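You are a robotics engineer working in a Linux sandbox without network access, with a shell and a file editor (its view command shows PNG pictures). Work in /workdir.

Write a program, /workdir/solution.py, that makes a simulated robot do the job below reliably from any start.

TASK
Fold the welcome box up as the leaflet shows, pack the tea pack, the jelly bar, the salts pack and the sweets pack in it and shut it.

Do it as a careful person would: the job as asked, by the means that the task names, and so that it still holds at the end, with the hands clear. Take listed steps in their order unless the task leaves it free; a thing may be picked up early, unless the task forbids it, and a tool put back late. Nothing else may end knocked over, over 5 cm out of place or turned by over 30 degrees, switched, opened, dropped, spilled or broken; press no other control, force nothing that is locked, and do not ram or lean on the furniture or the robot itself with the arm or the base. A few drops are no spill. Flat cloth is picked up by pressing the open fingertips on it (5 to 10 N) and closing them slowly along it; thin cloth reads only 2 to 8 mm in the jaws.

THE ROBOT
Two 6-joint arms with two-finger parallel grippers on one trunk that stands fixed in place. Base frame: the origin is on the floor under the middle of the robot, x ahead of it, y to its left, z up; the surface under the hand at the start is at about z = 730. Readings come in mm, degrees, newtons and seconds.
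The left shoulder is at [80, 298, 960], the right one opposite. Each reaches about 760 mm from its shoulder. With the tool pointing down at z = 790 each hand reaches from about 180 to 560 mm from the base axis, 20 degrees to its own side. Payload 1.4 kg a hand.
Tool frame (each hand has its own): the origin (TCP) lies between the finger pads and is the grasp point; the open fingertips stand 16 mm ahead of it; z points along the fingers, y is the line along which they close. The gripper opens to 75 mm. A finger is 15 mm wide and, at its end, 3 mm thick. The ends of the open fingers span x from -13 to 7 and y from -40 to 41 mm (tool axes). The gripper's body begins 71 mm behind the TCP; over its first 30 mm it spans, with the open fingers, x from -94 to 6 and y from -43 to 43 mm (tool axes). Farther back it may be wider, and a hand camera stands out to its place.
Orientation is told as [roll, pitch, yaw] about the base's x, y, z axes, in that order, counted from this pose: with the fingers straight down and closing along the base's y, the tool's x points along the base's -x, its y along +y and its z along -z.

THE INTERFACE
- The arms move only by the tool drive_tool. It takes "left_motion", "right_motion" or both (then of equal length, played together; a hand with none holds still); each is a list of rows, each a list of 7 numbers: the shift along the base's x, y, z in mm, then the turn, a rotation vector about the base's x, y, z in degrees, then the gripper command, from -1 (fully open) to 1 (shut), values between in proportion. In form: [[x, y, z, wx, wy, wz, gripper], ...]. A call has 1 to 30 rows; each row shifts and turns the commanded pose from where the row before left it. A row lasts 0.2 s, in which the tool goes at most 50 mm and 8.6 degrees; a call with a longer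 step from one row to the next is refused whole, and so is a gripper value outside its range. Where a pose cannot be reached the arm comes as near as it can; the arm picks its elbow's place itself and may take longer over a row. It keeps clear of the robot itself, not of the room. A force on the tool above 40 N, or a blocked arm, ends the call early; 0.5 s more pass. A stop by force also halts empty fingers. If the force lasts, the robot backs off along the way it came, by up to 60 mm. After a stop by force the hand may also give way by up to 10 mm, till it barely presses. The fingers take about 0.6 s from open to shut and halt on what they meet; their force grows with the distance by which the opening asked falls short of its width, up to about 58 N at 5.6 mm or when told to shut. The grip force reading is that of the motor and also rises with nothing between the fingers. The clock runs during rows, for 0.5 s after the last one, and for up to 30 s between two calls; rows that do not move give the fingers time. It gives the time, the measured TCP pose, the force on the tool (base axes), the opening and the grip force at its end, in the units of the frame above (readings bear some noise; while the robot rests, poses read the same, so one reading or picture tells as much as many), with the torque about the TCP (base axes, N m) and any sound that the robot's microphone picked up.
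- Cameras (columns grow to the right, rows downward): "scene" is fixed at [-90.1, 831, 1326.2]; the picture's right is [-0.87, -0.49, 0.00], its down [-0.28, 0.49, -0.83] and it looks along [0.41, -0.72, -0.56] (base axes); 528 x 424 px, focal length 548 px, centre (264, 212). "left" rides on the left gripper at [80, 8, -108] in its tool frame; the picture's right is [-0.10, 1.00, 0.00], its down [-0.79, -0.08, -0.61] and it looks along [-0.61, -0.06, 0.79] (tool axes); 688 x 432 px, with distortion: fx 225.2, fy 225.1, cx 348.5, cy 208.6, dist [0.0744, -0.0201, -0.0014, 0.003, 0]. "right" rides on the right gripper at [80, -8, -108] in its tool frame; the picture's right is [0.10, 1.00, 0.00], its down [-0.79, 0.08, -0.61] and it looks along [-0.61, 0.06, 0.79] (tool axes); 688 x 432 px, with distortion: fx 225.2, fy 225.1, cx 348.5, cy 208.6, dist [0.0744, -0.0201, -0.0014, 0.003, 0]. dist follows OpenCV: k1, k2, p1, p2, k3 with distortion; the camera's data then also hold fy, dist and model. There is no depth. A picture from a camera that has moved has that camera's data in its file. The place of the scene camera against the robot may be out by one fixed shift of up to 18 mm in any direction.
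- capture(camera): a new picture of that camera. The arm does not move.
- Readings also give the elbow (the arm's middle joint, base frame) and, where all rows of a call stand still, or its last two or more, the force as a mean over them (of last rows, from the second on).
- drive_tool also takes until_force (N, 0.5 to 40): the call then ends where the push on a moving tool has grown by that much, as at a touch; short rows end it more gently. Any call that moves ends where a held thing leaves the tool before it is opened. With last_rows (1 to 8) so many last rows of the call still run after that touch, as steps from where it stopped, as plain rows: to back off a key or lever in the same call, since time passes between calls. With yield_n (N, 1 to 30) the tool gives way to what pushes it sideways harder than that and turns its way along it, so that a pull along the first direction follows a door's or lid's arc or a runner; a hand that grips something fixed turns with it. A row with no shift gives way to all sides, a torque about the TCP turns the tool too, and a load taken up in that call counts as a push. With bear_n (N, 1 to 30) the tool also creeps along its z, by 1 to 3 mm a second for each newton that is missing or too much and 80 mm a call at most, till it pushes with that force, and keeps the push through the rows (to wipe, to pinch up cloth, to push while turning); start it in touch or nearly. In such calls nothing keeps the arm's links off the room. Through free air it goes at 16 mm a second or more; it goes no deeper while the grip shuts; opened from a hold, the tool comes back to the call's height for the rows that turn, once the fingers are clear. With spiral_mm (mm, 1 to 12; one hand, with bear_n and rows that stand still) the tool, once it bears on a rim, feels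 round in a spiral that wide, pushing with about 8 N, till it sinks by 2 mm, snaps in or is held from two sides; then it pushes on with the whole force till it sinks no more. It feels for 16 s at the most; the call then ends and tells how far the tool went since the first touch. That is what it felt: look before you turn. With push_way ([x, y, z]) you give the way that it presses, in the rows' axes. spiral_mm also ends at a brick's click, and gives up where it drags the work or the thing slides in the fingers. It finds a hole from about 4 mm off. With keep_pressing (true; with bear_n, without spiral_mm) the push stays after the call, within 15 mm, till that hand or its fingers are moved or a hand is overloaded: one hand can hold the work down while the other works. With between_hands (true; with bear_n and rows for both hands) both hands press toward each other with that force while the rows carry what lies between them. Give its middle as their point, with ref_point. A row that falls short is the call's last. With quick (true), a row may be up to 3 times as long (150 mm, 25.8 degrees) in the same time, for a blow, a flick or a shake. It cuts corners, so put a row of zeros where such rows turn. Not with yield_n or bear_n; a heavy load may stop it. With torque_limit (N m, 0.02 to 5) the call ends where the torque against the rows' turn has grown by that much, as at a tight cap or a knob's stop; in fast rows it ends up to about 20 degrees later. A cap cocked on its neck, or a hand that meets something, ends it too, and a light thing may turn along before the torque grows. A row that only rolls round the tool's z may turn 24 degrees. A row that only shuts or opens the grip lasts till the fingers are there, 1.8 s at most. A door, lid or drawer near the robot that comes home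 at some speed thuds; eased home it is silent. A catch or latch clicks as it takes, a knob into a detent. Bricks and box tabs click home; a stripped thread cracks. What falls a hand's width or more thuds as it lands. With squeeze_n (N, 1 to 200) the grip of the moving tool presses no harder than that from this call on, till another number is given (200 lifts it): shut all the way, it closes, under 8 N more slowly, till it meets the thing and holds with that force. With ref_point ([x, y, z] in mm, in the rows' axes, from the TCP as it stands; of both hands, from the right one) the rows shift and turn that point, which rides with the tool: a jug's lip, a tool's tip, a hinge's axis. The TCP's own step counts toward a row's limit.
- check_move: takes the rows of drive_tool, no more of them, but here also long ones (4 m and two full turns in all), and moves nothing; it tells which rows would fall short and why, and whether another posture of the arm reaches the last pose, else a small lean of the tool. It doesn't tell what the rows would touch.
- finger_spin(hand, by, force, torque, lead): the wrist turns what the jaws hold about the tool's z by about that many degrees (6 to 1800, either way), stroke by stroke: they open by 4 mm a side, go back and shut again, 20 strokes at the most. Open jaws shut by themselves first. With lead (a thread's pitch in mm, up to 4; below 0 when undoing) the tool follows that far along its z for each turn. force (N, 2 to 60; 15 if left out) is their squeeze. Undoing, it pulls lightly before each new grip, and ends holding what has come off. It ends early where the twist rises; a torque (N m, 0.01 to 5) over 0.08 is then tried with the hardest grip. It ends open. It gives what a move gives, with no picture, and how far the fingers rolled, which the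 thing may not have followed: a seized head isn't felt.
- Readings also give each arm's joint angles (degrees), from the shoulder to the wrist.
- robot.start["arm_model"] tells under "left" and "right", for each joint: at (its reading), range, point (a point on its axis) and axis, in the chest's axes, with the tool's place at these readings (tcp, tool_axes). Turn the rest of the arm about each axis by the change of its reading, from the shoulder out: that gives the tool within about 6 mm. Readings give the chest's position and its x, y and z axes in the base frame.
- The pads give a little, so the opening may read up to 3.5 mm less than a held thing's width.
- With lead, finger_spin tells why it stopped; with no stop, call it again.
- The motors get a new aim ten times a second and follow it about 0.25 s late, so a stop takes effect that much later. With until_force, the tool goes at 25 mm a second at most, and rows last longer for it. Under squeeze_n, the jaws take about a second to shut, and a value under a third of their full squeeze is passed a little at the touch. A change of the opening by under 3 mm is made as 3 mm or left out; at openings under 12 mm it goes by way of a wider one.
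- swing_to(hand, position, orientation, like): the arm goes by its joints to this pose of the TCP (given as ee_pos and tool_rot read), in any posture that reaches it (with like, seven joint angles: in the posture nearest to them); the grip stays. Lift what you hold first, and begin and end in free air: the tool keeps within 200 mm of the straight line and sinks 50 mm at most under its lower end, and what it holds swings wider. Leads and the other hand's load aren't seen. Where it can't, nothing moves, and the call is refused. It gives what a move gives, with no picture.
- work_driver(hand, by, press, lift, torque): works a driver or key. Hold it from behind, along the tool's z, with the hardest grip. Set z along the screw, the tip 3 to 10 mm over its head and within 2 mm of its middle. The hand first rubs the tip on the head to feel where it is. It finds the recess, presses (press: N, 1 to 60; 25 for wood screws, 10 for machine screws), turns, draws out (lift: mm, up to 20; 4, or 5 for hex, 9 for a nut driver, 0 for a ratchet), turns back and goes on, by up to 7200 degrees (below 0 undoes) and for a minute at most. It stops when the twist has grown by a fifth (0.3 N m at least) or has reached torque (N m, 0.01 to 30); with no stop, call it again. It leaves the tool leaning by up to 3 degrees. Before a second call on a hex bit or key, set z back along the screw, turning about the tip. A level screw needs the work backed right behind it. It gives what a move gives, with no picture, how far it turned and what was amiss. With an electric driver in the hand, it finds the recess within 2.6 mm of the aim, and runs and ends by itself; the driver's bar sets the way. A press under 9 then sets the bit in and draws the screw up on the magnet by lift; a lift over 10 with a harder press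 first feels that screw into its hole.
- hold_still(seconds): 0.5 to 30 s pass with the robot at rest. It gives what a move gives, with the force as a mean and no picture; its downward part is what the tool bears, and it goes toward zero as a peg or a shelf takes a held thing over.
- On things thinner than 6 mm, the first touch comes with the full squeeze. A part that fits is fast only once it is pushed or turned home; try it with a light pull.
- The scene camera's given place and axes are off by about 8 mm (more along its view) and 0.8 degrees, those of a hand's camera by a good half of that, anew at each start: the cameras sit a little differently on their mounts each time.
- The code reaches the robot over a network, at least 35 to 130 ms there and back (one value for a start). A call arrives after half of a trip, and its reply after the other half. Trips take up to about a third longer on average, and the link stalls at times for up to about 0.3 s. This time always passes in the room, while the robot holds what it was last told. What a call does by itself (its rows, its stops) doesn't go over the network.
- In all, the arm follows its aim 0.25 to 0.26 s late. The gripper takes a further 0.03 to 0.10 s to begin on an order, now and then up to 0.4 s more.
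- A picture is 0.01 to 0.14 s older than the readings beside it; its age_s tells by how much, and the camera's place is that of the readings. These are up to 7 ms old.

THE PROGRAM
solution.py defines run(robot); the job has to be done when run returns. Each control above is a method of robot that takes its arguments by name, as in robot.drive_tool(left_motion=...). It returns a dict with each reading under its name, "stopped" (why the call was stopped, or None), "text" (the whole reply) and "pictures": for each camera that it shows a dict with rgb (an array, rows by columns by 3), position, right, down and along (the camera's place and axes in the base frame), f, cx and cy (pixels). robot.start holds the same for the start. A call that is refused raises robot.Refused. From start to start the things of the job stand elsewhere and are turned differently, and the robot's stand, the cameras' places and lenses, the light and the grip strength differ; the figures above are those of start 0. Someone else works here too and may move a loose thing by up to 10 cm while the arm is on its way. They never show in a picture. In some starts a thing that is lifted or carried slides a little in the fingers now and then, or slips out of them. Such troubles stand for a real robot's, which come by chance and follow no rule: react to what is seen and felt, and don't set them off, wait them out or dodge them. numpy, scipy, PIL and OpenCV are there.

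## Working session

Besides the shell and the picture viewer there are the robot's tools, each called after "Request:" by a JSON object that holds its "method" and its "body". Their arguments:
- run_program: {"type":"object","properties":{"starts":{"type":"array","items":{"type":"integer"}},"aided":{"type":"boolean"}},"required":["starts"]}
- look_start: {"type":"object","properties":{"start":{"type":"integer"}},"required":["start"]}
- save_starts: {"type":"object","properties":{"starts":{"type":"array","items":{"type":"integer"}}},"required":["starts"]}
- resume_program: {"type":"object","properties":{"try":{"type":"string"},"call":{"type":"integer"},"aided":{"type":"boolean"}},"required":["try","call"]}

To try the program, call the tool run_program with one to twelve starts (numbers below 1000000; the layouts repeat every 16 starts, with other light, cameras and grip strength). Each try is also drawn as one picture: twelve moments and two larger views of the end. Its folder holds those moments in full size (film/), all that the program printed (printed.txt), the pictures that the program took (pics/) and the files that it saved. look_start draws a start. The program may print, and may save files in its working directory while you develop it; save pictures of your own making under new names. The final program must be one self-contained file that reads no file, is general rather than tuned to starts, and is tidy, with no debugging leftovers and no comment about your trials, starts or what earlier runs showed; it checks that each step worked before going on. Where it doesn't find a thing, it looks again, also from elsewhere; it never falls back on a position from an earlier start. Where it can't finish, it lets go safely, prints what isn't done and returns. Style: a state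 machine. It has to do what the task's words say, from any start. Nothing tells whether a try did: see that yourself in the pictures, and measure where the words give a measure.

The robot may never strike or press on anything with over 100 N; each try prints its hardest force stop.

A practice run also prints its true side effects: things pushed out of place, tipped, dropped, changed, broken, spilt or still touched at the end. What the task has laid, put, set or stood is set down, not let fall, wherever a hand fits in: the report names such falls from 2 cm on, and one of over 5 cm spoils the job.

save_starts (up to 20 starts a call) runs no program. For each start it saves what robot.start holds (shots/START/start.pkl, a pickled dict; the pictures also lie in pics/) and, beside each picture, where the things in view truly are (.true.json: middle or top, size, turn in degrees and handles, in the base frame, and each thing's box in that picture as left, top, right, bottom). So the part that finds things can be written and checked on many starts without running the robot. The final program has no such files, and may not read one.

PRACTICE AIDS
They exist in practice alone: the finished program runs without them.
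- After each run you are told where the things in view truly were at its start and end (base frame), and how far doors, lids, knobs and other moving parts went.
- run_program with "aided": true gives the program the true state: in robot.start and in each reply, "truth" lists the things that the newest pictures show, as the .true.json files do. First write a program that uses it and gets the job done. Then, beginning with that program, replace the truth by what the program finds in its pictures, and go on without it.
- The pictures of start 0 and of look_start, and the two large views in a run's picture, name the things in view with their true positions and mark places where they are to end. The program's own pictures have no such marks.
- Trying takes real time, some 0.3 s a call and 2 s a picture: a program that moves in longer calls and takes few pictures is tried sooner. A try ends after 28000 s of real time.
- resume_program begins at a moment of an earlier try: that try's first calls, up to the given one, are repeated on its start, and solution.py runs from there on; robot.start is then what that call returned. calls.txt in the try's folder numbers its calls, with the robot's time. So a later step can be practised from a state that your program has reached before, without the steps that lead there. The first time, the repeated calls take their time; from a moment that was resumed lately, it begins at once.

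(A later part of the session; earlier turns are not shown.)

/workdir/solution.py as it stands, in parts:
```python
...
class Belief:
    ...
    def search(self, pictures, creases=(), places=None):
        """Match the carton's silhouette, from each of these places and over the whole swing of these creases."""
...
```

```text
truly, at the start (base frame, mm): welcome box middle [378.0, 159.0, 731.0], turned -92.0 degrees; tea pack middle [400.0, 441.0, 738.0], turned -56.0 degrees; welcome box inside top [382.0, 159.0, 732.0], turned -92.0 degrees; jelly bar middle [593.0, 319.0, 738.0], turned -72.0 degrees; salts pack middle [278.0, -123.0, 738.0], turned 2.0 degrees; sweets pack middle [462.0, -115.0, 738.0], turned -167.0 degrees; welcome box right front ear middle [291.0, 47.0, 731.0], turned to -0.0 degrees (shut 90.0, open 0.0); welcome box right inner wall middle [371.0, -24.0, 731.0], turned to 0.0 degrees (shut 90.0, open 0.0); welcome box right wall top middle [372.0, 7.0, 731.0], turned to 0.0 degrees (shut 90.0, open 0.0); welcome box right outer wall middle [373.0, 38.0, 731.0], turned to 0.0 degrees (shut 90.0, open 0.0); welcome box front wall middle [294.0, 162.0, 731.0], turned to 0.0 degrees (shut 90.0, open 0.0); welcome box right back ear middle [457.0, 41.0, 731.0], turned to 0.0 degrees (shut 90.0, open 0.0); welcome box back wall middle [462.0, 157.0, 731.0], turned to -0.0 degrees (shut 90.0, open 0.0); welcome box left inner wall middle [384.0, 342.0, 731.0], turned to 0.0 degrees (shut 90.0, open 0.0); welcome box right lid wing middle [544.0, 47.0, 731.0], turned to 0.0 degrees (shut 90.0, open 0.0); welcome box left wall top middle [383.0, 312.0, 731.0], turned to 0.0 degrees (shut 90.0, open 0.0)
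truly, at the end (base frame, mm): welcome box right outer wall middle [361.0, -96.0, 760.0], turned to 89.5 degrees (shut 90.0, open 0.0); welcome box right wall top middle [361.0, -93.0, 788.0], turned to 88.7 degrees (shut 90.0, open 0.0); welcome box left outer wall middle [370.0, 91.0, 760.0], turned to 89.5 degrees (shut 90.0, open 0.0); welcome box left wall top middle [370.0, 89.0, 788.0], turned to 88.6 degrees (shut 90.0, open 0.0); welcome box right inner wall middle [361.0, -91.0, 760.0], turned to 91.0 degrees (shut 90.0, open 0.0); welcome box left inner wall middle [370.0, 86.0, 760.0], turned to 91.2 degrees (shut 90.0, open 0.0); welcome box right lid wing middle [360.0, -86.0, 765.0], turned to 93.8 degrees (shut 90.0, open 0.0); welcome box tuck flap middle [311.0, 1.0, 758.0], turned to 88.4 degrees (shut 90.0, open 0.0); welcome box front wall middle [309.0, 1.0, 759.0], turned to 89.3 degrees (shut 90.0, open 0.0); welcome box lid middle [366.0, -2.0, 786.0], turned to 91.2 degrees (shut 90.0, open 0.0); welcome box leaflet middle [770.0, 49.0, 863.0], turned -84.0 degrees
truly, parts that move: welcome box right front ear turns from 90 (shut) to 0 (open) degrees: -0 at the start, -4.7 to 141.7 on the way, 89.5 at the end; welcome box right inner wall turns from 90 (shut) to 0 (open) degrees: 0 at the start, -0.5 to 108 on the way, 91 at the end; welcome box right wall top turns from 90 (shut) to 0 (open) degrees: 0 at the start, -0.4 to 99.3 on the way, 88.7 at the end; welcome box right outer wall turns from 90 (shut) to 0 (open) degrees: 0 at the start, -0.9 to 90.5 on the way, 89.5 at the end; welcome box front wall turns from 90 (shut) to 0 (open) degrees: 0 at the start, 0 to 142.6 on the way, 89.3 at the end; welcome box right back ear turns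 from 90 (shut) to 0 (open) degrees: 0 at the start, -4.3 to 139.5 on the way, 89.5 at the end; welcome box back wall turns from 90 (shut) to 0 (open) degrees: -0 at the start, -0 to 142.2 on the way, 91 at the end; welcome box left inner wall turns from 90 (shut) to 0 (open) degrees: 0 at the start, 0 to 107.3 on the way, 91.2 at the end
While clearing the packs from around the blank: the carton isn't where it was

start 151: the program ran to its end; ended at 876 s after 583 calls; force stops 0; side effects: none; picture: runs/109_start151/film.png
truly, at the start (base frame, mm): welcome box middle [503.0, 32.0, 731.0], turned 141.0 degrees; tea pack middle [462.0, 402.0, 738.0], turned 25.0 degrees; welcome box inside top [500.0, 29.0, 732.0], turned 141.0 degrees; jelly bar middle [400.0, 323.0, 738.0], turned -5.0 degrees; salts pack middle [472.0, -335.0, 738.0], turned 140.0 degrees; sweets pack middle [268.0, -239.0, 738.0], turned 69.0 degrees; welcome box right lid wing middle [314.0, -35.0, 731.0], turned to 0.0 degrees (shut 90.0, open 0.0); welcome box tuck flap middle [348.0, -162.0, 731.0], turned to -0.0 degrees (shut 90.0, open 0.0); welcome box lid middle [398.0, -99.0, 731.0], turned to -0.0 degrees (shut 90.0, open 0.0); welcome box right back ear middle [360.0, 39.0, 731.0], turned to 0.0 degrees (shut 90.0, open 0.0); welcome box back wall middle [450.0, -34.0, 731.0], turned to -0.0 degrees (shut 90.0, open 0.0); welcome box left lid wing middle [480.0, -167.0, 731.0], turned to 0.0 degrees (shut 90.0, open 0.0); welcome box left back ear middle [541.0, -105.0, 731.0], turned to 0.0 degrees (shut 90.0, open 0.0); welcome box right outer wall middle [407.0, 108.0, 731.0], turned to -0.0 degrees (shut 90.0, open 0.0); welcome box right wall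 top middle [383.0, 127.0, 731.0], turned to 0.0 degrees (shut 90.0, open 0.0); welcome box right inner wall middle [359.0, 146.0, 731.0], turned to 0.0 degrees (shut 90.0, open 0.0)
truly, at the end (base frame, mm): welcome box right outer wall middle [353.0, -101.0, 760.0], turned to 89.5 degrees (shut 90.0, open 0.0); welcome box left outer wall middle [372.0, 85.0, 760.0], turned to 89.5 degrees (shut 90.0, open 0.0); welcome box right wall top middle [353.0, -99.0, 788.0], turned to 87.6 degrees (shut 90.0, open 0.0); welcome box left wall top middle [372.0, 83.0, 788.0], turned to 88.5 degrees (shut 90.0, open 0.0); welcome box right inner wall middle [353.0, -96.0, 760.0], turned to 92.0 degrees (shut 90.0, open 0.0); welcome box left inner wall middle [372.0, 80.0, 760.0], turned to 91.2 degrees (shut 90.0, open 0.0); welcome box left lid wing middle [370.0, 75.0, 765.0], turned to 94.8 degrees (shut 90.0, open 0.0); welcome box tuck flap middle [308.0, -2.0, 758.0], turned to 88.7 degrees (shut 90.0, open 0.0); welcome box front wall middle [306.0, -2.0, 759.0], turned to 89.2 degrees (shut 90.0, open 0.0); welcome box lid middle [362.0, -8.0, 786.0], turned to 90.9 degrees (shut 90.0, open 0.0)
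truly, parts that move: welcome box right lid wing turns from 90 (shut) to 0 (open) degrees: 0 at the start, -22.5 to 166.4 on the way, 94.3 at the end; welcome box tuck flap turns from 90 (shut) to 0 (open) degrees: -0 at the start, -0 to 132.2 on the way, 88.7 at the end; welcome box lid turns from 90 (shut) to 0 (open) degrees: -0 at the start, -2.4 to 90.9 on the way, 90.9 at the end; welcome box right back ear turns from 90 (shut) to 0 (open) degrees: 0 at the start, -5.2 to 145.5 on the way, 89.5 at the end; welcome box back wall turns from 90 (shut) to 0 (open) degrees: -0 at the start, -0.1 to 142.5 on the way, 91.2 at the end; welcome box left lid wing turns from 90 (shut) to 0 (open) degrees: 0 at the start, 0 to 166.7 on the way, 94.8 at the end; welcome box left back ear turns from 90 (shut) to 0 (open) degrees: 0 at the start, -5.5 to 142 on the way, 89.5 at the end; welcome box right outer wall turns from 90 (shut) to 0 (open) degrees: -0 at the start, -0.8 to 90.5 on the way, 89.5 at the end
While folding up the back wall: a pose was out of reach
While packing: the pack isn't in the fingers

start 154: the program ran to its end; ended at 875 s after 522 calls; force stops 0; side effects: none; picture: runs/109_start154/film.png
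truly, at the start (base frame, mm): welcome box middle [368.0, 86.0, 731.0], turned -69.0 degrees; tea pack middle [548.0, 254.0, 740.0], turned 82.0 degrees; welcome box inside top [372.0, 87.0, 732.0], turned -69.0 degrees; jelly bar middle [429.0, 415.0, 738.0], turned -15.0 degrees; salts pack middle [515.0, -172.0, 738.0], turned -79.0 degrees; sweets pack middle [362.0, -226.0, 738.0], turned 6.0 degrees; welcome box right front ear middle [332.0, -52.0, 731.0], turned to -0.0 degrees (shut 90.0, open 0.0); welcome box left outer wall middle [324.0, 200.0, 731.0], turned to 0.0 degrees (shut 90.0, open 0.0); welcome box left wall top middle [313.0, 228.0, 731.0], turned to -0.0 degrees (shut 90.0, open 0.0); welcome box left inner wall middle [302.0, 257.0, 731.0], turned to -0.0 degrees (shut 90.0, open 0.0); welcome box left back ear middle [404.0, 223.0, 731.0], turned to 0.0 degrees (shut 90.0, open 0.0); welcome box left front ear middle [249.0, 164.0, 731.0], turned to -0.0 degrees (shut 90.0, open 0.0); welcome box right wall top middle [423.0, -57.0, 731.0], turned to -0.0 degrees (shut 90.0, open 0.0); welcome box right outer wall middle [412.0, -28.0, 731.0], turned to -0.0 degrees (shut 90.0, open 0.0); welcome box right inner wall middle [434.0, -85.0, 731.0], turned to -0.0 degrees (shut 90.0, open 0.0); welcome box front wall middle [290.0, 56.0, 731.0], turned to 0.0 degrees (shut 90.0, open 0.0)
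truly, at the end (base frame, mm): welcome box left outer wall middle [367.0, 102.0, 760.0], turned to 89.5 degrees (shut 90.0, open 0.0); welcome box right outer wall middle [368.0, -85.0, 760.0], turned to 89.5 degrees (shut 90.0, open 0.0); welcome box left wall top middle [367.0, 100.0, 788.0], turned to 89.1 degrees (shut 90.0, open 0.0); welcome box right wall top middle [368.0, -83.0, 788.0], turned to 88.7 degrees (shut 90.0, open 0.0); welcome box left inner wall middle [367.0, 97.0, 760.0], turned to 90.5 degrees (shut 90.0, open 0.0); welcome box right inner wall middle [368.0, -80.0, 760.0], turned to 90.9 degrees (shut 90.0, open 0.0); welcome box front wall middle [311.0, 8.0, 759.0], turned to 89.2 degrees (shut 90.0, open 0.0); welcome box lid middle [367.0, 8.0, 786.0], turned to 90.9 degrees (shut 90.0, open 0.0)
truly, parts that move: welcome box right front ear turns from 90 (shut) to 0 (open) degrees: -0 at the start, -4.6 to 140.4 on the way, 89.5 at the end; welcome box left outer wall turns from 90 (shut) to 0 (open) degrees: 0 at the start, 0 to 90.5 on the way, 89.5 at the end; welcome box left wall top turns from 90 (shut) to 0 (open) degrees: -0 at the start, -0.2 to 101.2 on the way, 89.1 at the end; welcome box left inner wall turns from 90 (shut) to 0 (open) degrees: -0 at the start, -0 to 105.7 on the way, 90.5 at the end; welcome box left back ear turns from 90 (shut) to 0 (open) degrees: 0 at the start, -5.9 to 144.3 on the way, 89.5 at the end; welcome box left front ear turns from 90 (shut) to 0 (open) degrees: -0 at the start, -1.1 to 153.9 on the way, 89.5 at the end; welcome box right wall top turns from 90 (shut) to 0 (open) degrees: -0 at the start, -1 to 100.7 on the way, 88.7 at the end; welcome box right outer wall turns from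 90 (shut) to 0 (open) degrees: -0 at the start, -3.5 to 90.5 on the way, 89.5 at the end
While clearing the packs from around the blank: the pack isn't in the fingers

start 155: the program ran to its end; ended at 940 s after 595 calls; force stops 1, the hardest at 40 N; side effects: none; picture: runs/109_start155/film.png
truly, at the start (base frame, mm): welcome box middle [307.0, 12.0, 731.0], turned -52.0 degrees; tea pack middle [409.0, 315.0, 738.0], turned 85.0 degrees; welcome box inside top [310.0, 15.0, 732.0], turned -52.0 degrees; jelly bar middle [214.0, 287.0, 738.0], turned 91.0 degrees; salts pack middle [597.0, -240.0, 738.0], turned -79.0 degrees; sweets pack middle [209.0, -246.0, 738.0], turned -14.0 degrees; welcome box right front ear middle [314.0, -130.0, 731.0], turned to -0.0 degrees (shut 90.0, open 0.0); welcome box right outer wall middle [383.0, -84.0, 731.0], turned to -0.0 degrees (shut 90.0, open 0.0); welcome box right wall top middle [402.0, -108.0, 731.0], turned to 0.0 degrees (shut 90.0, open 0.0); welcome box front wall middle [241.0, -40.0, 731.0], turned to 0.0 degrees (shut 90.0, open 0.0); welcome box right inner wall middle [421.0, -132.0, 731.0], turned to 0.0 degrees (shut 90.0, open 0.0); welcome box left back ear middle [301.0, 154.0, 731.0], turned to 0.0 degrees (shut 90.0, open 0.0); welcome box right back ear middle [444.0, -27.0, 731.0], turned to 0.0 degrees (shut 90.0, open 0.0); welcome box left outer wall middle [232.0, 108.0, 731.0], turned to -0.0 degrees (shut 90.0, open 0.0); welcome box left wall top middle [213.0, 132.0, 731.0], turned to 0.0 degrees (shut 90.0, open 0.0); welcome box left lid wing middle [375.0, 201.0, 731.0], turned to 0.0 degrees (shut 90.0, open 0.0)
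truly, at the end (base frame, mm): welcome box right outer wall middle [370.0, -99.0, 760.0], turned to 89.5 degrees (shut 90.0, open 0.0); welcome box right wall top middle [370.0, -96.0, 788.0], turned to 90.7 degrees (shut 90.0, open 0.0); welcome box left outer wall middle [386.0, 88.0, 760.0], turned to 89.5 degrees (shut 90.0, open 0.0); welcome box left wall top middle [386.0, 86.0, 788.0], turned to 90.2 degrees (shut 90.0, open 0.0); welcome box right inner wall middle [371.0, -94.0, 760.0], turned to 88.9 degrees (shut 90.0, open 0.0); welcome box left inner wall middle [385.0, 83.0, 760.0], turned to 89.5 degrees (shut 90.0, open 0.0); welcome box right lid wing middle [370.0, -88.0, 765.0], turned to 95.1 degrees (shut 90.0, open 0.0); welcome box tuck flap middle [324.0, -1.0, 758.0], turned to 88.6 degrees (shut 90.0, open 0.0); welcome box front wall middle [322.0, -1.0, 759.0], turned to 89.3 degrees (shut 90.0, open 0.0); welcome box lid middle [378.0, -5.0, 786.0], turned to 91.0 degrees (shut 90.0, open 0.0); welcome box leaflet middle [740.0, 85.0, 863.0], turned -84.0 degrees
truly, parts that move: welcome box right front ear turns from 90 (shut) to 0 (open) degrees: -0 at the start, -6.6 to 145.5 on the way, 89.5 at the end; welcome box right outer wall turns from 90 (shut) to 0 (open) degrees: -0 at the start, -0.3 to 90.5 on the way, 89.5 at the end; welcome box right wall top turns from 90 (shut) to 0 (open) degrees: 0 at the start, -0.3 to 100.9 on the way, 90.7 at the end; welcome box front wall turns from 90 (shut) to 0 (open) degrees: 0 at the start, 0 to 143.9 on the way, 89.3 at the end; welcome box right inner wall turns from 90 (shut) to 0 (open) degrees: 0 at the start, -0.1 to 108.3 on the way, 88.9 at the end; welcome box left back ear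 turns from 90 (shut) to 0 (open) degrees: 0 at the start, -5.2 to 144.8 on the way, 89.5 at the end; welcome box right back ear turns from 90 (shut) to 0 (open) degrees: 0 at the start, -4.4 to 146.4 on the way, 89.5 at the end; welcome box left outer wall turns from 90 (shut) to 0 (open) degrees: -0 at the start, -0 to 90.5 on the way, 89.5 at the end
While clearing the packs from around the blank: stopped in row 10 (right hand): the arm was blocked (arm near the robot's body); the commanded pose is now the measured one
While clearing the packs from around the blank: stopped in row 10 (right hand): the arm was blocked (arm near the robot's body); the commanded pose is now the measured one
While clearing the packs from around the blank: a pose was out of reach
While locking the side walls: stopped in row 5 (left hand): the force on the tool passed its limit at 40 N (the readings are from after the stop); the commanded pose is now the measured one
While packing: the pack isn't in the fingers

start 156: the program ran to its end; ended at 1064 s after 661 calls; force stops 0; side effects: none; picture: runs/109_start156/film.png
truly, at the start (base frame, mm): welcome box middle [392.0, 101.0, 731.0], turned -127.0 degrees; tea pack middle [502.0, 504.0, 738.0], turned 171.0 degrees; welcome box inside top [395.0, 99.0, 732.0], turned -127.0 degrees; jelly bar middle [500.0, 404.0, 738.0], turned -171.0 degrees; salts pack middle [632.0, -216.0, 738.0], turned 1.0 degrees; sweets pack middle [429.0, -171.0, 738.0], turned 3.0 degrees; welcome box right inner wall middle [282.0, -45.0, 731.0], turned to 0.0 degrees (shut 90.0, open 0.0); welcome box right wall top middle [300.0, -21.0, 731.0], turned to 0.0 degrees (shut 90.0, open 0.0); welcome box right outer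 wall middle [318.0, 4.0, 731.0], turned to -0.0 degrees (shut 90.0, open 0.0); welcome box right front ear middle [256.0, 58.0, 731.0], turned to -0.0 degrees (shut 90.0, open 0.0); welcome box right back ear middle [389.0, -41.0, 731.0], turned to 0.0 degrees (shut 90.0, open 0.0); welcome box front wall middle [324.0, 152.0, 731.0], turned to 0.0 degrees (shut 90.0, open 0.0); welcome box right lid wing middle [464.0, -85.0, 731.0], turned to 0.0 degrees (shut 90.0, open 0.0); welcome box back wall middle [459.0, 51.0, 731.0], turned to -0.0 degrees (shut 90.0, open 0.0); welcome box lid middle [526.0, 1.0, 731.0], turned to -0.0 degrees (shut 90.0, open 0.0); welcome box left front ear middle [394.0, 243.0, 731.0], turned to -0.0 degrees (shut 90.0, open 0.0)
truly, at the end (base frame, mm): welcome box right outer wall middle [378.0, -101.0, 760.0], turned to 89.5 degrees (shut 90.0, open 0.0); welcome box right wall top middle [378.0, -99.0, 788.0], turned to 88.0 degrees (shut 90.0, open 0.0); welcome box left outer wall middle [389.0, 86.0, 760.0], turned to 89.5 degrees (shut 90.0, open 0.0); welcome box left wall top middle [389.0, 83.0, 788.0], turned to 87.2 degrees (shut 90.0, open 0.0); welcome box right inner wall middle [378.0, -96.0, 760.0], turned to 91.2 degrees (shut 90.0, open 0.0); welcome box left inner wall middle [389.0, 80.0, 760.0], turned to 92.1 degrees (shut 90.0, open 0.0); welcome box tuck flap middle [329.0, -4.0, 758.0], turned to 88.5 degrees (shut 90.0, open 0.0); welcome box front wall middle [327.0, -4.0, 759.0], turned to 89.3 degrees (shut 90.0, open 0.0); welcome box lid middle [383.0, -8.0, 786.0], turned to 91.1 degrees (shut 90.0, open 0.0)
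truly, parts that move: welcome box right inner wall turns from 90 (shut) to 0 (open) degrees: 0 at the start, -0.7 to 103.3 on the way, 91.2 at the end; welcome box right wall top turns from 90 (shut) to 0 (open) degrees: 0 at the start, -0.9 to 100.9 on the way, 88 at the end; welcome box right outer wall turns from 90 (shut) to 0 (open) degrees: -0 at the start, -3.1 to 90.5 on the way, 89.5 at the end; welcome box right front ear turns from 90 (shut) to 0 (open) degrees: -0 at the start, -5.3 to 148 on the way, 89.5 at the end; welcome box right back ear turns from 90 (shut) to 0 (open) degrees: 0 at the start, -3.6 to 144.9 on the way, 89.5 at the end; welcome box front wall turns from 90 (shut) to 0 (open) degrees: 0 at the start, 0 to 143.1 on the way, 89.3 at the end; welcome box right lid wing turns from 90 (shut) to 0 (open) degrees: 0 at the start, -37.4 to 169.8 on the way, 95 at the end; welcome box back wall turns from 90 (shut) to 0 (open) degrees: -0 at the start, -0 to 142.3 on the way, 91 at the end
While packing: the pack isn't in the fingers

start 158: the program ran to its end; ended at 863 s after 535 calls; force stops 0; side effects: none; picture: runs/109_start158/film.png
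truly, at the start (base frame, mm): welcome box middle [319.0, 37.0, 731.0], turned -73.0 degrees; tea pack middle [449.0, 267.0, 738.0], turned -142.0 degrees; welcome box inside top [323.0, 38.0, 732.0], turned -73.0 degrees; jelly bar middle [510.0, 150.0, 740.0], turned 49.0 degrees; salts pack middle [436.0, -255.0, 738.0], turned -5.0 degrees; sweets pack middle [268.0, -297.0, 738.0], turned -119.0 degrees; welcome box right inner wall middle [374.0, -138.0, 731.0], turned to -0.0 degrees (shut 90.0, open 0.0); welcome box right wall top middle [365.0, -109.0, 731.0], turned to -0.0 degrees (shut 90.0, open 0.0); welcome box right outer wall middle [356.0, -80.0, 731.0], turned to -0.0 degrees (shut 90.0, open 0.0); welcome box right front ear middle [275.0, -98.0, 731.0], turned to -0.0 degrees (shut 90.0, open 0.0); welcome box right back ear middle [433.0, -49.0, 731.0], turned to 0.0 degrees (shut 90.0, open 0.0); welcome box front wall middle [239.0, 12.0, 731.0], turned to 0.0 degrees (shut 90.0, open 0.0); welcome box right lid wing middle [513.0, -14.0, 731.0], turned to 0.0 degrees (shut 90.0, open 0.0); welcome box back wall middle [400.0, 62.0, 731.0], turned to -0.0 degrees (shut 90.0, open 0.0); welcome box left inner wall middle [265.0, 212.0, 731.0], turned to -0.0 degrees (shut 90.0, open 0.0); welcome box lid middle [480.0, 87.0, 731.0], turned to -0.0 degrees (shut 90.0, open 0.0)
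truly, at the end (base frame, mm): welcome box right outer wall middle [362.0, -91.0, 760.0], turned to 89.5 degrees (shut 90.0, open 0.0); welcome box right wall top middle [362.0, -89.0, 788.0], turned to 89.3 degrees (shut 90.0, open 0.0); welcome box left outer wall middle [383.0, 95.0, 760.0], turned to 89.5 degrees (shut 90.0, open 0.0); welcome box left wall top middle [383.0, 92.0, 788.0], turned to 88.6 degrees (shut 90.0, open 0.0); welcome box right inner wall middle [363.0, -86.0, 760.0], turned to 90.4 degrees (shut 90.0, open 0.0); welcome box left inner wall middle [383.0, 90.0, 760.0], turned to 91.1 degrees (shut 90.0, open 0.0); welcome box right lid wing middle [362.0, -81.0, 765.0], turned to 94.0 degrees (shut 90.0, open 0.0); welcome box left lid wing middle [381.0, 85.0, 765.0], turned to 93.5 degrees (shut 90.0, open 0.0); welcome box tuck flap middle [318.0, 8.0, 758.0], turned to 88.7 degrees (shut 90.0, open 0.0); welcome box front wall middle [316.0, 8.0, 759.0], turned to 89.1 degrees (shut 90.0, open 0.0); welcome box lid middle [372.0, 2.0, 786.0], turned to 90.9 degrees (shut 90.0, open 0.0); welcome box leaflet middle [717.0, -73.0, 863.0], turned -92.0 degrees
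truly, parts that move: welcome box right inner wall turns from 90 (shut) to 0 (open) degrees: -0 at the start, -0.6 to 111.6 on the way, 90.4 at the end; welcome box right wall top turns from 90 (shut) to 0 (open) degrees: -0 at the start, -0.8 to 99.9 on the way, 89.3 at the end; welcome box right outer wall turns from 90 (shut) to 0 (open) degrees: -0 at the start, -2.9 to 90.5 on the way, 89.5 at the end; welcome box right front ear turns from 90 (shut) to 0 (open) degrees: -0 at the start, -3.3 to 141 on the way, 89.5 at the end; welcome box right back ear turns from 90 (shut) to 0 (open) degrees: 0 at the start, -6.3 to 144.1 on the way, 89.5 at the end; welcome box front wall turns from 90 (shut) to 0 (open) degrees: 0 at the start, 0 to 141.7 on the way, 89.1 at the end; welcome box right lid wing turns from 90 (shut) to 0 (open) degrees: 0 at the start, -26.9 to 166.1 on the way, 94 at the end; welcome box back wall turns from 90 (shut) to 0 (open) degrees: -0 at the start, -0 to 142.6 on the way, 91.3 at the end
While clearing the packs from around the blank: the pack isn't in the fingers
While clearing the packs from around the blank: the pack isn't in the fingers
```

```bash
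cd /workdir; cp solution.py w/sol_109_ok.py; ls runs/109_start144/pics | tail -5; cat runs/109_start144/pics/$(ls runs/109_start144/pics | grep json | tail -1) | head -c 500; echo; cat > w/inside.py <<'EOF'
import glob,sys,json,cv2,numpy as np,re
run=sys.argv[1]; ims=[]
for d in sorted(glob.glob(f'/workdir/runs/{run}_*')):
    fs=sorted(glob.glob(d+'/pics/*right*.png'),key=lambda s:int(re.search(r'/(\d+)_[^/]*$',s)[1])); best=None
    for f in fs[len(fs)//2:]:
        im=cv2.imread(f); hsv=cv2.cvtColor(im[:200,250:560].astype(np.float32)/255,cv2.COLOR_BGR2HSV); h,s,v=np.moveaxis(hsv,-1,0)
        y=np.sum((h>43)&(h<66)&(s>.45)&(v>.25)); m=np.sum((h>295)&(h<352)&(s>.25)&(v>.1))
        if best is None or min(y,m)>best[0]: best=(min(y,m),f,im)
    im=best[2][:200,220:580].copy(); im=np.clip(255*(im/255)**.7,0,255).astype(np.uint8)
    cv2.putText(im,d.split('start')[1],(4,190),0,.7,(0,255,255),2); ims.append(im)
ims+=[0*ims[0]]*(-len(ims)%4)
cv2.imwrite('/workdir/w/t.png',np.vstack([np.hstack(ims[i:i+4]) for i in range(0,len(ims),4)]))
EOF
python3 w/inside.py 109
```

```text
593_right.png
596_left.json
596_left.png
597_right.json
597_right.png
{"position": [262.1, -233.8, 886.2], "right": [-0.6866, 0.727, -0.0068], "down": [0.5708, 0.5446, 0.6144], "along": [0.4504, 0.418, -0.7889], "f": 225.2, "cx": 348.5, "cy": 208.6, "fy": 225.1, "dist": [0.0744, -0.0201, -0.0014, 0.003, 0], "model": "radial", "age_s": 0.025}
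```

View /workdir/w/t.png

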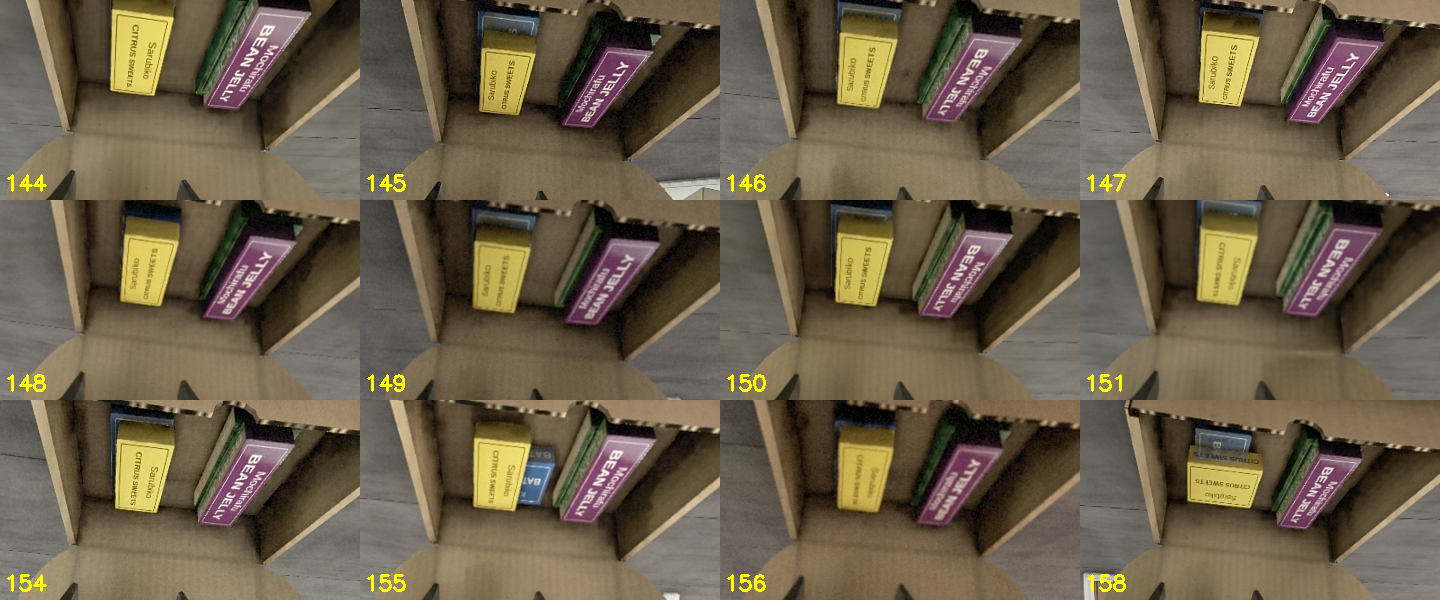

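```bash
cd /workdir && cmp solution.py w/sol_109_ok.py && echo same && wc -l solution.py && ls | head -50 && ls -d */ | head; grep -nE "open\(|imread|np\.load|pickle|imwrite|savez" solution.py | head
```

```text
same
2220 solution.py
__pycache__
pics
runs
shots
solution.py
src
src_090
src_093
src_099
src_103
src_105
src_109
src_old
start0
w
__pycache__/
pics/
runs/
shots/
src/
src_090/
src_093/
src_099/
src_103/
src_105/
```

```bash
cd /workdir && find . -maxdepth 2 -type d -name "*109*" | head -20
```

```text
./src_109
./runs/109_start148
./runs/109_start158
./runs/109_start146
./runs/109_start156
./runs/109_start149
./runs/109_start147
./runs/109_start144
./runs/109_start155
./runs/109_start151
./runs/109_start145
./runs/109_start154
./runs/109_start150
```

```bash
cd /workdir && ls runs/109_start144 && cat runs/109_start144/printed.txt | head -60 && ls runs/109_start144/pics | tail -80 | tr '\n' ' '; echo; echo ------; cat runs/109_start155/printed.txt | head -60
```

```text
calls.txt
film
film.png
pics
printed.txt
solution.py
393_right.json 393_right.png 405_left.json 405_left.png 406_right.json 406_right.png 409_right.json 409_right.png 413_left.json 413_left.png 417_left.json 417_left.png 419_left.json 419_left.png 421_left.json 421_left.png 423_left.json 423_left.png 455_left.json 455_left.png 456_right.json 456_right.png 460_left.json 460_left.png 466_left.json 466_left.png 473_left.json 473_left.png 477_left.json 477_left.png 484_left.json 484_left.png 491_left.json 491_left.png 495_right.json 495_right.png 501_right.json 501_right.png 509_right.json 509_right.png 513_right.json 513_right.png 519_right.json 519_right.png 526_right.json 526_right.png 529_left.json 529_left.png 530_right.json 530_right.png 541_left.json 541_left.png 542_right.json 542_right.png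 545_left.json 545_left.png 546_right.json 546_right.png 552_left.json 552_left.png 553_right.json 553_right.png 558_right.json 558_right.png 565_left.json 565_left.png 566_right.json 566_right.png 569_left.json 569_left.png 573_right.json 573_right.png 592_left.json 592_left.png 593_right.json 593_right.png 596_left.json 596_left.png 597_right.json 597_right.png 
------
While clearing the packs from around the blank: stopped in row 10 (right hand): the arm was blocked (arm near the robot's body); the commanded pose is now the measured one
While clearing the packs from around the blank: stopped in row 10 (right hand): the arm was blocked (arm near the robot's body); the commanded pose is now the measured one
While clearing the packs from around the blank: a pose was out of reach
While locking the side walls: stopped in row 5 (left hand): the force on the tool passed its limit at 40 N (the readings are from after the stop); the commanded pose is now the measured one
While packing: the pack isn't in the fingers
```

```bash
cd /workdir && grep -n "blocked" runs/109_start155/calls.txt | head; head -5 runs/109_start155/calls.txt; wc -l runs/109_start155/calls.txt; ls src; wc -l src/*
```

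```text
1 1.4 s drive_tool
2 1.4 s capture
3 1.6 s capture
4 7.0 s drive_tool
5 7.0 s capture
595 runs/109_start155/calls.txt
a_geometry.py
b_carton.py
c_vision.py
d_motion.py
e_things.py
f_hold.py
g_walls.py
h_sides.py
i_packing.py
j_lid.py
k_job.py
   122 src/a_geometry.py
   113 src/b_carton.py
   415 src/c_vision.py
   252 src/d_motion.py
    98 src/e_things.py
   117 src/f_hold.py
   139 src/g_walls.py
   223 src/h_sides.py
   146 src/i_packing.py
   162 src/j_lid.py
   433 src/k_job.py
  2220 total
```

```bash
cd /workdir && cat src/k_job.py
```

```text
# ----------------------------------------------------------------------------- the job

class State(Enum):
    SURVEY = "finding the blank and the packs"
    CLEAR = "clearing the packs from around the blank"
    ALIGN = "sliding the blank into reach"
    BACK_WALL = "folding up the back wall"
    FRONT_WALL = "folding up the front wall"
    EARS = "folding in the ears"
    SIDE_WALLS = "folding up the side walls"
    LOCK = "locking the side walls"
    PACK = "packing"
    WINGS = "folding the lid's wings"
    LID = "shutting the lid"
    DONE = "done"


SURVEY_VIEWS = ((400, 170, 200), 0), ((270, 340, 220), 0), ((450, 320, 190), -90), ((330, 150, 200), -90)
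CLOSE_VIEWS = (((0, 130, 150), attitude()), ((0, 135, 70), attitude(-90, 0, 0, 15)),
               ((10, 95, 50), attitude(0, 25, 0, 20)))
ANY_PLACE = list(product((340, 480), (-100, 40, 180), range(-180, 180, 30)))


class Job:
    """Each state looks at what is believed, does the next piece of its work, checks it and names the next state."""

    def __init__(self, robot):
        self.hands, self.packs = Hands(robot), all_packs()
        self.belief = self.hands.belief
        self.state, self.attempts = State.SURVEY, Counter()
        self.leaflet, self.flat_place = np.zeros((0, 2)), None
        self.locked, self.packed, self.doubled, self.fell_short = [], [], False, False

    def run(self):
        try:
            while self.state is not State.DONE:
                self.step()
        except Trouble as trouble:
            self.withdraw()
            left = list(State)[list(State).index(self.state):-1]
            print(f"Gave up: {trouble}. Not done:", "; ".join(state.value for state in left))

    def step(self):
        try:
            self.state = getattr(self, self.state.name.lower())()
        except (Interrupted, self.hands.robot.Refused) as reason:
            print(f"While {self.state.value}: {reason}")
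            self.fell_short = "reach" in str(reason)
            self.recover()

    def attempt(self, what, limit):
        self.attempts[what] += 1
        if self.attempts[what] > limit:
            raise Trouble(f"{self.state.value} didn't work")

    # -- looking

    def inspect(self, *creases):
        """With both hands clear, find the carton and these folds anew."""
        hands = self.hands
        for view in (parked, beside):
            hands.move({side: view(hands, side, 60) for side in SIDES})
            x, y, _, yaw = self.belief.place
            near = list(product(x + vec(-60, 0, 60), y + vec(-60, 0, 60), yaw + vec(-20, 0, 20)))
            if hands.review([hands.picture(side) for side in SIDES], creases, near):
                break
        else:
            if not hands.review(self.view_from(*SURVEY_VIEWS[1]), [*creases, "back", "front", "lid"], ANY_PLACE):
                raise Trouble("the carton can't be made out")
        park(hands, *SIDES)

    def gauge_lid(self):
        """The angle of the nearly shut lid; from low at its side, each camera sees its far edge against the table."""
        hands = self.hands
        hands.move({side: hands.at(side, (-45, 185, 32), attitude(-40), 60) for side in SIDES})
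        self.belief.expect("lid", 86, 4)
        self.belief.expect("tuck", 104, 0.5)
        for side in SIDES:
            hands.look(side)
        return self.angle("lid")

    def view_from(self, point, yaw):
        self.hands.move({side: Goal(point * vec(1, side, 1) + TABLE * Z, attitude(side * yaw), 0) for side in SIDES})
        return [self.hands.picture(side) for side in SIDES]

    def find_packs(self, packs):
        for view in SURVEY_VIEWS[1:]:
            if any(pack.place is None for pack in packs):
                pictures = self.view_from(*view)
                for pack in packs:
                    pack.spot(pictures)
        if any(pack.place is None for pack in packs):
            raise Trouble("a pack can't be found")

    def angle(self, crease):
        return self.belief.angle(crease)

    def others(self, pack):
        return [other for other in self.packs if other is not pack and other.place is not None]

    def off_carton(self, pack):
        """How far a pack's middle lies outside the carton's walls."""
        return np.max(np.abs(self.hands.local(LEFT, vec(*pack.place[:2], 0))[:2]) - (BASE_X, BASE_Y))

    def is_near(self, target, shift, twist):
        x, y, _, yaw = self.belief.place
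        return np.hypot(x - target[0], y - target[1]) < shift and abs(wrap(yaw - target[2])) < twist

    def bring_to(self, target, shift=18, twist=7):
        """Slide the part-folded carton to where the hands can work on it; more exactly if one has fallen short."""
        hands = self.hands
        if self.fell_short:
            shift, twist, self.fell_short = 10, 4, False
        for force in (4, 6, 8):
            if self.is_near(target, shift, twist):
                break
            if len(self.locked) == 2:
                shove(hands, target, force)
            else:
                flat = [side for side in SIDES if self.angle(("outer", side)) < 10 > self.angle(("inner", side))]
                slide(hands, target, [spot for spot in SIDE_SPOTS if np.sign(spot[1]) in flat] + BASE_SPOTS)
            self.inspect()

    # -- going wrong

    def withdraw(self):
        """Set down what is carried, let go and bring both hands clear."""
        hands = self.hands
        for side in SIDES:
            for back in (25, 0):
                try:
                    width = hands.arms[side].width
                    if hands.laden(side) and self.state in (State.CLEAR, State.PACK):
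                        goal = hands.here(side, PAD)
                        goal = goal.shifted((TABLE + PACK_HEIGHT / 2 - goal.point[2]) * Z)
                        hands.move({side: goal}, speed=60, rest=1)
                    width = 0 if width < 0.5 else min(OPEN, width + (10 if self.state is State.PACK else 60))
                    goal = hands.here(side).shifted(width=width)
                    hands.move({side: goal}, rest=1, squeeze_n=200)
                    goal = goal.shifted(10 * Z - back * goal.frame[:, 2] + (25 - back) / 5 * X)
                    clear = goal.shifted(max(TABLE + 130 - goal.point[2], 10) * Z + side * 20 * Y)
                    hands.move({side: [goal, clear]}, speed=90)
                    break
                except (Interrupted, hands.robot.Refused):
                    continue

    def recover(self):
        self.attempt("recovery", 20)
        self.withdraw()
        self.count_clicks()
        try:
            if self.state in (State.SURVEY, State.CLEAR, State.ALIGN):
                self.state = State.SURVEY
            else:
                self.inspect(*self.loose_creases())
        except (Interrupted, self.hands.robot.Refused):
            self.recover()

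    def loose_creases(self):
        """The folds that the present state may have changed."""
        def pairs(*names):
            return [(name, side) for name in names for side in SIDES]

        if self.state is State.BACK_WALL:
            return ["back", *pairs("back ear", "wing")]
        if self.state in (State.FRONT_WALL, State.EARS):
            return ["back", "front", *pairs("front ear", "back ear", "wing")]
        if self.state in (State.SIDE_WALLS, State.LOCK):
            walls = [(name, side) for name, side in pairs("outer", "top", "inner") if side not in self.locked]
            return ["back", "front", *walls]
        return ["lid", "tuck", *pairs("wing")]

    # -- the states

    def survey(self):
        self.attempt("survey", 8)
        found = False
        for pack in self.packs:
            pack.place, pack.doubt = None, np.inf
        for index, view in enumerate(SURVEY_VIEWS):
            if index > 1 and found and all(pack.doubt < 5 for pack in self.packs):
                break
            pictures = self.view_from(*view)
            self.belief.note_floor(pictures)
            if found:
                self.hands.review(pictures)
            else:
                self.belief.loosen(100, 90)
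                found = self.hands.review(pictures, (), ANY_PLACE, needed=0.5 - 0.04 * self.attempts["no blank"])
            self.leaflet = np.vstack([self.leaflet, *map(leaflet_points, pictures)])
            for pack in self.packs:
                pack.spot(pictures, pack.doubt)
        if not found:
            self.attempt("no blank", 3)
            return State.SURVEY
        near = self.leaflet[np.abs(self.leaflet[:, 1]) < 295]
        room = np.min(near[:, 0] - np.sqrt(295 ** 2 - near[:, 1] ** 2), initial=380)
        self.flat_place = vec(np.clip(room, 300, 358), 0, 4)
        return State.CLEAR

    def swept(self):
        """Points of the table that the blank passes over, or where the hands work."""
        outline, start = np.vstack([EDGE_POINT[::3], *OUTLINES]), self.belief.place[[0, 1, 3]]
        shift, twist = self.flat_place[:2] - start[:2], wrap(self.flat_place[2] - start[2])
        shares = [(share, share * (abs(twist) <= 30)) for share in np.linspace(0, 1, 6)]
        shares += [(1, share) for share in np.linspace(0, 1, 12)]
        points = [(outline @ turn((start[2] + turned * twist) * Z).T)[:, :2] + start[:2] + shifted * shift
                  for shifted, turned in shares]
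        return np.vstack(points + [np.array(list(product(range(190, 531, 20), range(-250, 251, 20))))])

    def clear(self):
        self.find_packs(self.packs)
        blocked = self.swept()
        for pack in self.packs:
            if pack.distance(blocked) < 22:
                self.attempt(("clear", pack.name), 5)
                set_aside(self.hands, pack, self.others(pack), np.vstack([blocked, self.leaflet]))
                self.hands.room = TRUNK_ROOM
                return State.CLEAR
        return State.ALIGN

    def align(self):
        hands = self.hands
        if not self.is_near(self.flat_place, 16, 6):
            self.attempt("align", 9)
            hands.move({side: hands.here(side).shifted(max(TABLE + 110 - hands.here(side).point[2], 0) * Z)
                        for side in SIDES})
            slide(hands, self.flat_place, FLAT_SPOTS)
            x, y, _, yaw = self.belief.place
            near = list(product(x + vec(-50, 0, 50), y + vec(-50, 0, 50), yaw + vec(-30, 0, 30)))
            return State.ALIGN if hands.review(self.view_from((340, 170, 180), 0), (), near, 0.45) else State.SURVEY
        for point, frame in CLOSE_VIEWS:
            point = point + max(350 - self.belief.place[0], 0) * X
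            hands.move({side: hands.at(side, point, frame, OPEN) for side in SIDES})
            for side in SIDES:
                hands.look(side)
        park(hands, *SIDES)
        return State.BACK_WALL

    def working_hand(self, what):
        return LEFT if self.attempts[what] in (3, 4) else RIGHT

    def back_wall(self):
        hands, wall = self.hands, self.angle("back")
        if wall > 66:
            return State.FRONT_WALL
        self.attempt("back wall", 5)
        side = self.working_hand("back wall")
        if wall < 22:
            x = max(self.flat_place[0] - 30 * (1 - self.attempts["back wall"] % 2), 300)
            self.bring_to(vec(x, 0, -4 * side), 20, 10)
            lift_by_ear(hands, side, BACK, 44)
            wall, ear = 42, 33
        else:
            ear = self.angle(("back ear", side))
            pinch_ear(hands, side, BACK, wall, ear)
        bend_over(hands, side, BACK, wall, ear, vec(395, 0, -18 * side), vec(393, 0, 16))
        self.inspect("back", ("back ear", side), ("wing", side))
        return State.BACK_WALL

    def front_wall(self):
        hands, wall = self.hands, self.angle("front")
        if wall > 68:
            return State.EARS
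        self.attempt("front wall", 6)
        side = RIGHT
        if wall < 30:
            self.bring_to(vec(394, 0, 18), 18, 6)
            tip_up_front(hands, side)
        else:
            self.bring_to(vec(408, 0, -3), 22, 9)
            wall, ear = wall + 8, self.angle(("front ear", side))
            pinch_ear(hands, side, FRONT, wall, ear)
            bend_over(hands, side, FRONT, wall, ear, vec(365, 0, -12), vec(355, 0, 4))
        self.inspect("front", "back", ("front ear", side))
        return State.FRONT_WALL

    def ears(self):
        hands = self.hands
        for side in (RIGHT, LEFT):
            ends = [end for end in (BACK, FRONT) if self.angle((EAR_NAME[end], side)) < 62]
            if ends:
                if self.attempts["ears", side] and self.angle("front") < 58:
                    return State.FRONT_WALL
                self.attempt(("ears", side), 4)
                self.bring_to(HOME)
                hold_down(hands, -side)
                hands.look(side)
                for end in ends:
                    fold_ear(hands, side, end)
                park(hands, side)
                let_go(hands, -side)
                self.inspect("back", "front", *((name, side) for name in EAR_NAME.values()))
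                return State.EARS
        return State.SIDE_WALLS

    def side_walls(self):
        hands = self.hands
        for side in (LEFT, RIGHT):
            if self.angle(("outer", side)) < 22:
                self.attempt(("side wall", side), 6)
                self.bring_to(HOME, 22, 9)
                hold_down(hands, -side, out=4)
                raise_side(hands, side, 15 if self.attempts["side wall", side] % 2 else 7)
                park(hands, side)
                let_go(hands, -side)
                self.inspect(("outer", side), "back", "front")
                return State.SIDE_WALLS
        return State.LOCK

    def lock(self):
        hands = self.hands
        if len(self.locked) == 2:
            return State.PACK
        side = self.side_to_lock
        self.bring_to(HOME + 6 * X, 25, 11)
        self.attempt(("lock", side), 6)
        if self.angle(("outer", side)) > 80 and self.doubled:
            grip_side_wall(hands, side, 30, 14)
            stroke_down(hands, side, 16, 23, 30)
        else:
            self.hold_for_locking(-side)
            if self.angle(("outer", side)) < 22:
                raise_side(hands, side)
            hands.clicks = 0
            self.doubled = roll_side(hands, side) and pinch_flat(hands, side)
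            if self.doubled:
                for crease, angle in (("outer", 90), ("top", 84), ("inner", 96)):
                    self.belief.expect((crease, side), angle, 3)
                stroke_down(hands, side, 12, 18, 24)
            release_pinch(hands, -side)
        self.count_clicks()
        release_pinch(hands, side)
        self.inspect(*self.loose_creases())
        return State.LOCK

    @property
    def side_to_lock(self):
        return LEFT if self.locked else RIGHT

    def hold_for_locking(self, side):
        """The ears are low enough to be covered only while the front and back walls stand upright."""
        hands = self.hands
        if self.locked:
            clamp_side_wall(hands, side)
            hands.look(-side)
            return
        if self.angle("front") > 77 and self.angle("back") > 72:
            stand_back(hands, side)
        else:
            stand_front(hands, -side)
            stand_back(hands, side)
            release_front(hands, -side)
        true_up_back(hands, side)

    def count_clicks(self):
        """A side wall is locked once both of its tabs have clicked."""
        if self.state is State.LOCK and self.hands.clicks >= 2:
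            for crease in ("outer", "top", "inner", "front ear", "back ear"):
                self.belief.expect((crease, self.side_to_lock), 90, 1)
            self.locked.append(self.side_to_lock)
            self.hands.clicks, self.doubled = 0, False

    def pack(self):
        hands = self.hands
        if len(self.packed) == len(self.packs):
            return State.WINGS
        pack = self.packs[len(self.packed)]
        if pack.place is None and not lies_inside(hands, pack):
            park(hands, *SIDES)
            self.find_packs([pack])
            park(hands, *SIDES)
        if pack.place is None or self.off_carton(pack) < -10:
            pack.place = None
            self.packed.append(pack)
            park(hands, pack.side)
            return State.PACK
        self.attempt(("pack", pack.name), 7)
        if not self.packed:
            self.bring_to(LID_PLACE, 20, 8)
        if self.off_carton(pack) < 65:
            draw_nearer(hands, pack)
        elif grip := pick(hands, pack, self.others(pack), [STOW_PITCH]):
            stow(hands, pack, grip)
        else:
            set_aside(hands, pack, self.others(pack), np.vstack([self.belief.place[:2], self.leaflet]))
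        return State.PACK

    def wings(self):
        hands, wings = self.hands, [("wing", side) for side in SIDES]
        least = min(map(self.angle, wings))
        if least > 87 and self.angle("tuck") > 52:
            return State.LID
        self.attempt("wings", 8)
        self.bring_to(LID_PLACE, 26, 10)
        if least < 40:
            roll_wings(hands)
        elif least <= 87:
            flatten_wings(hands, 164 + 2 * max(self.attempts["wings"] - 2, 0))
        else:
            fold_tuck(hands, RIGHT)
        self.inspect("lid", "tuck", *wings)
        return State.WINGS

    def lid(self):
        hands, side = self.hands, RIGHT
        if self.angle("lid") > 68 and self.gauge_lid() > 86.5:
            return State.DONE
        self.attempt("lid", 6)
        if self.angle("lid") > 68:
            hands.move({side: [over_lid(hands, side), on_lid(hands, side, self.angle("lid"), off=25)]})
            press_lid(hands, side)
            leave_lid(hands, side)
            tucked = True
        else:
            self.bring_to(LID_PLACE, 26, 10)
            back_up(hands, -side)
            hands.move({side: over_lid(hands, side)})
            tucked = lead_tuck_in(hands, side)
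            if tucked:
                press_lid(hands, side)
            leave_lid(hands, side)
            leave_back(hands, -side)
        self.belief.expect("lid", 88 if tucked else 45, 6)
        self.belief.expect("tuck", 92 if tucked else 64, 6)
        self.inspect("lid", "tuck")
        return State.LID


def run(robot):
    Job(robot).run()
```

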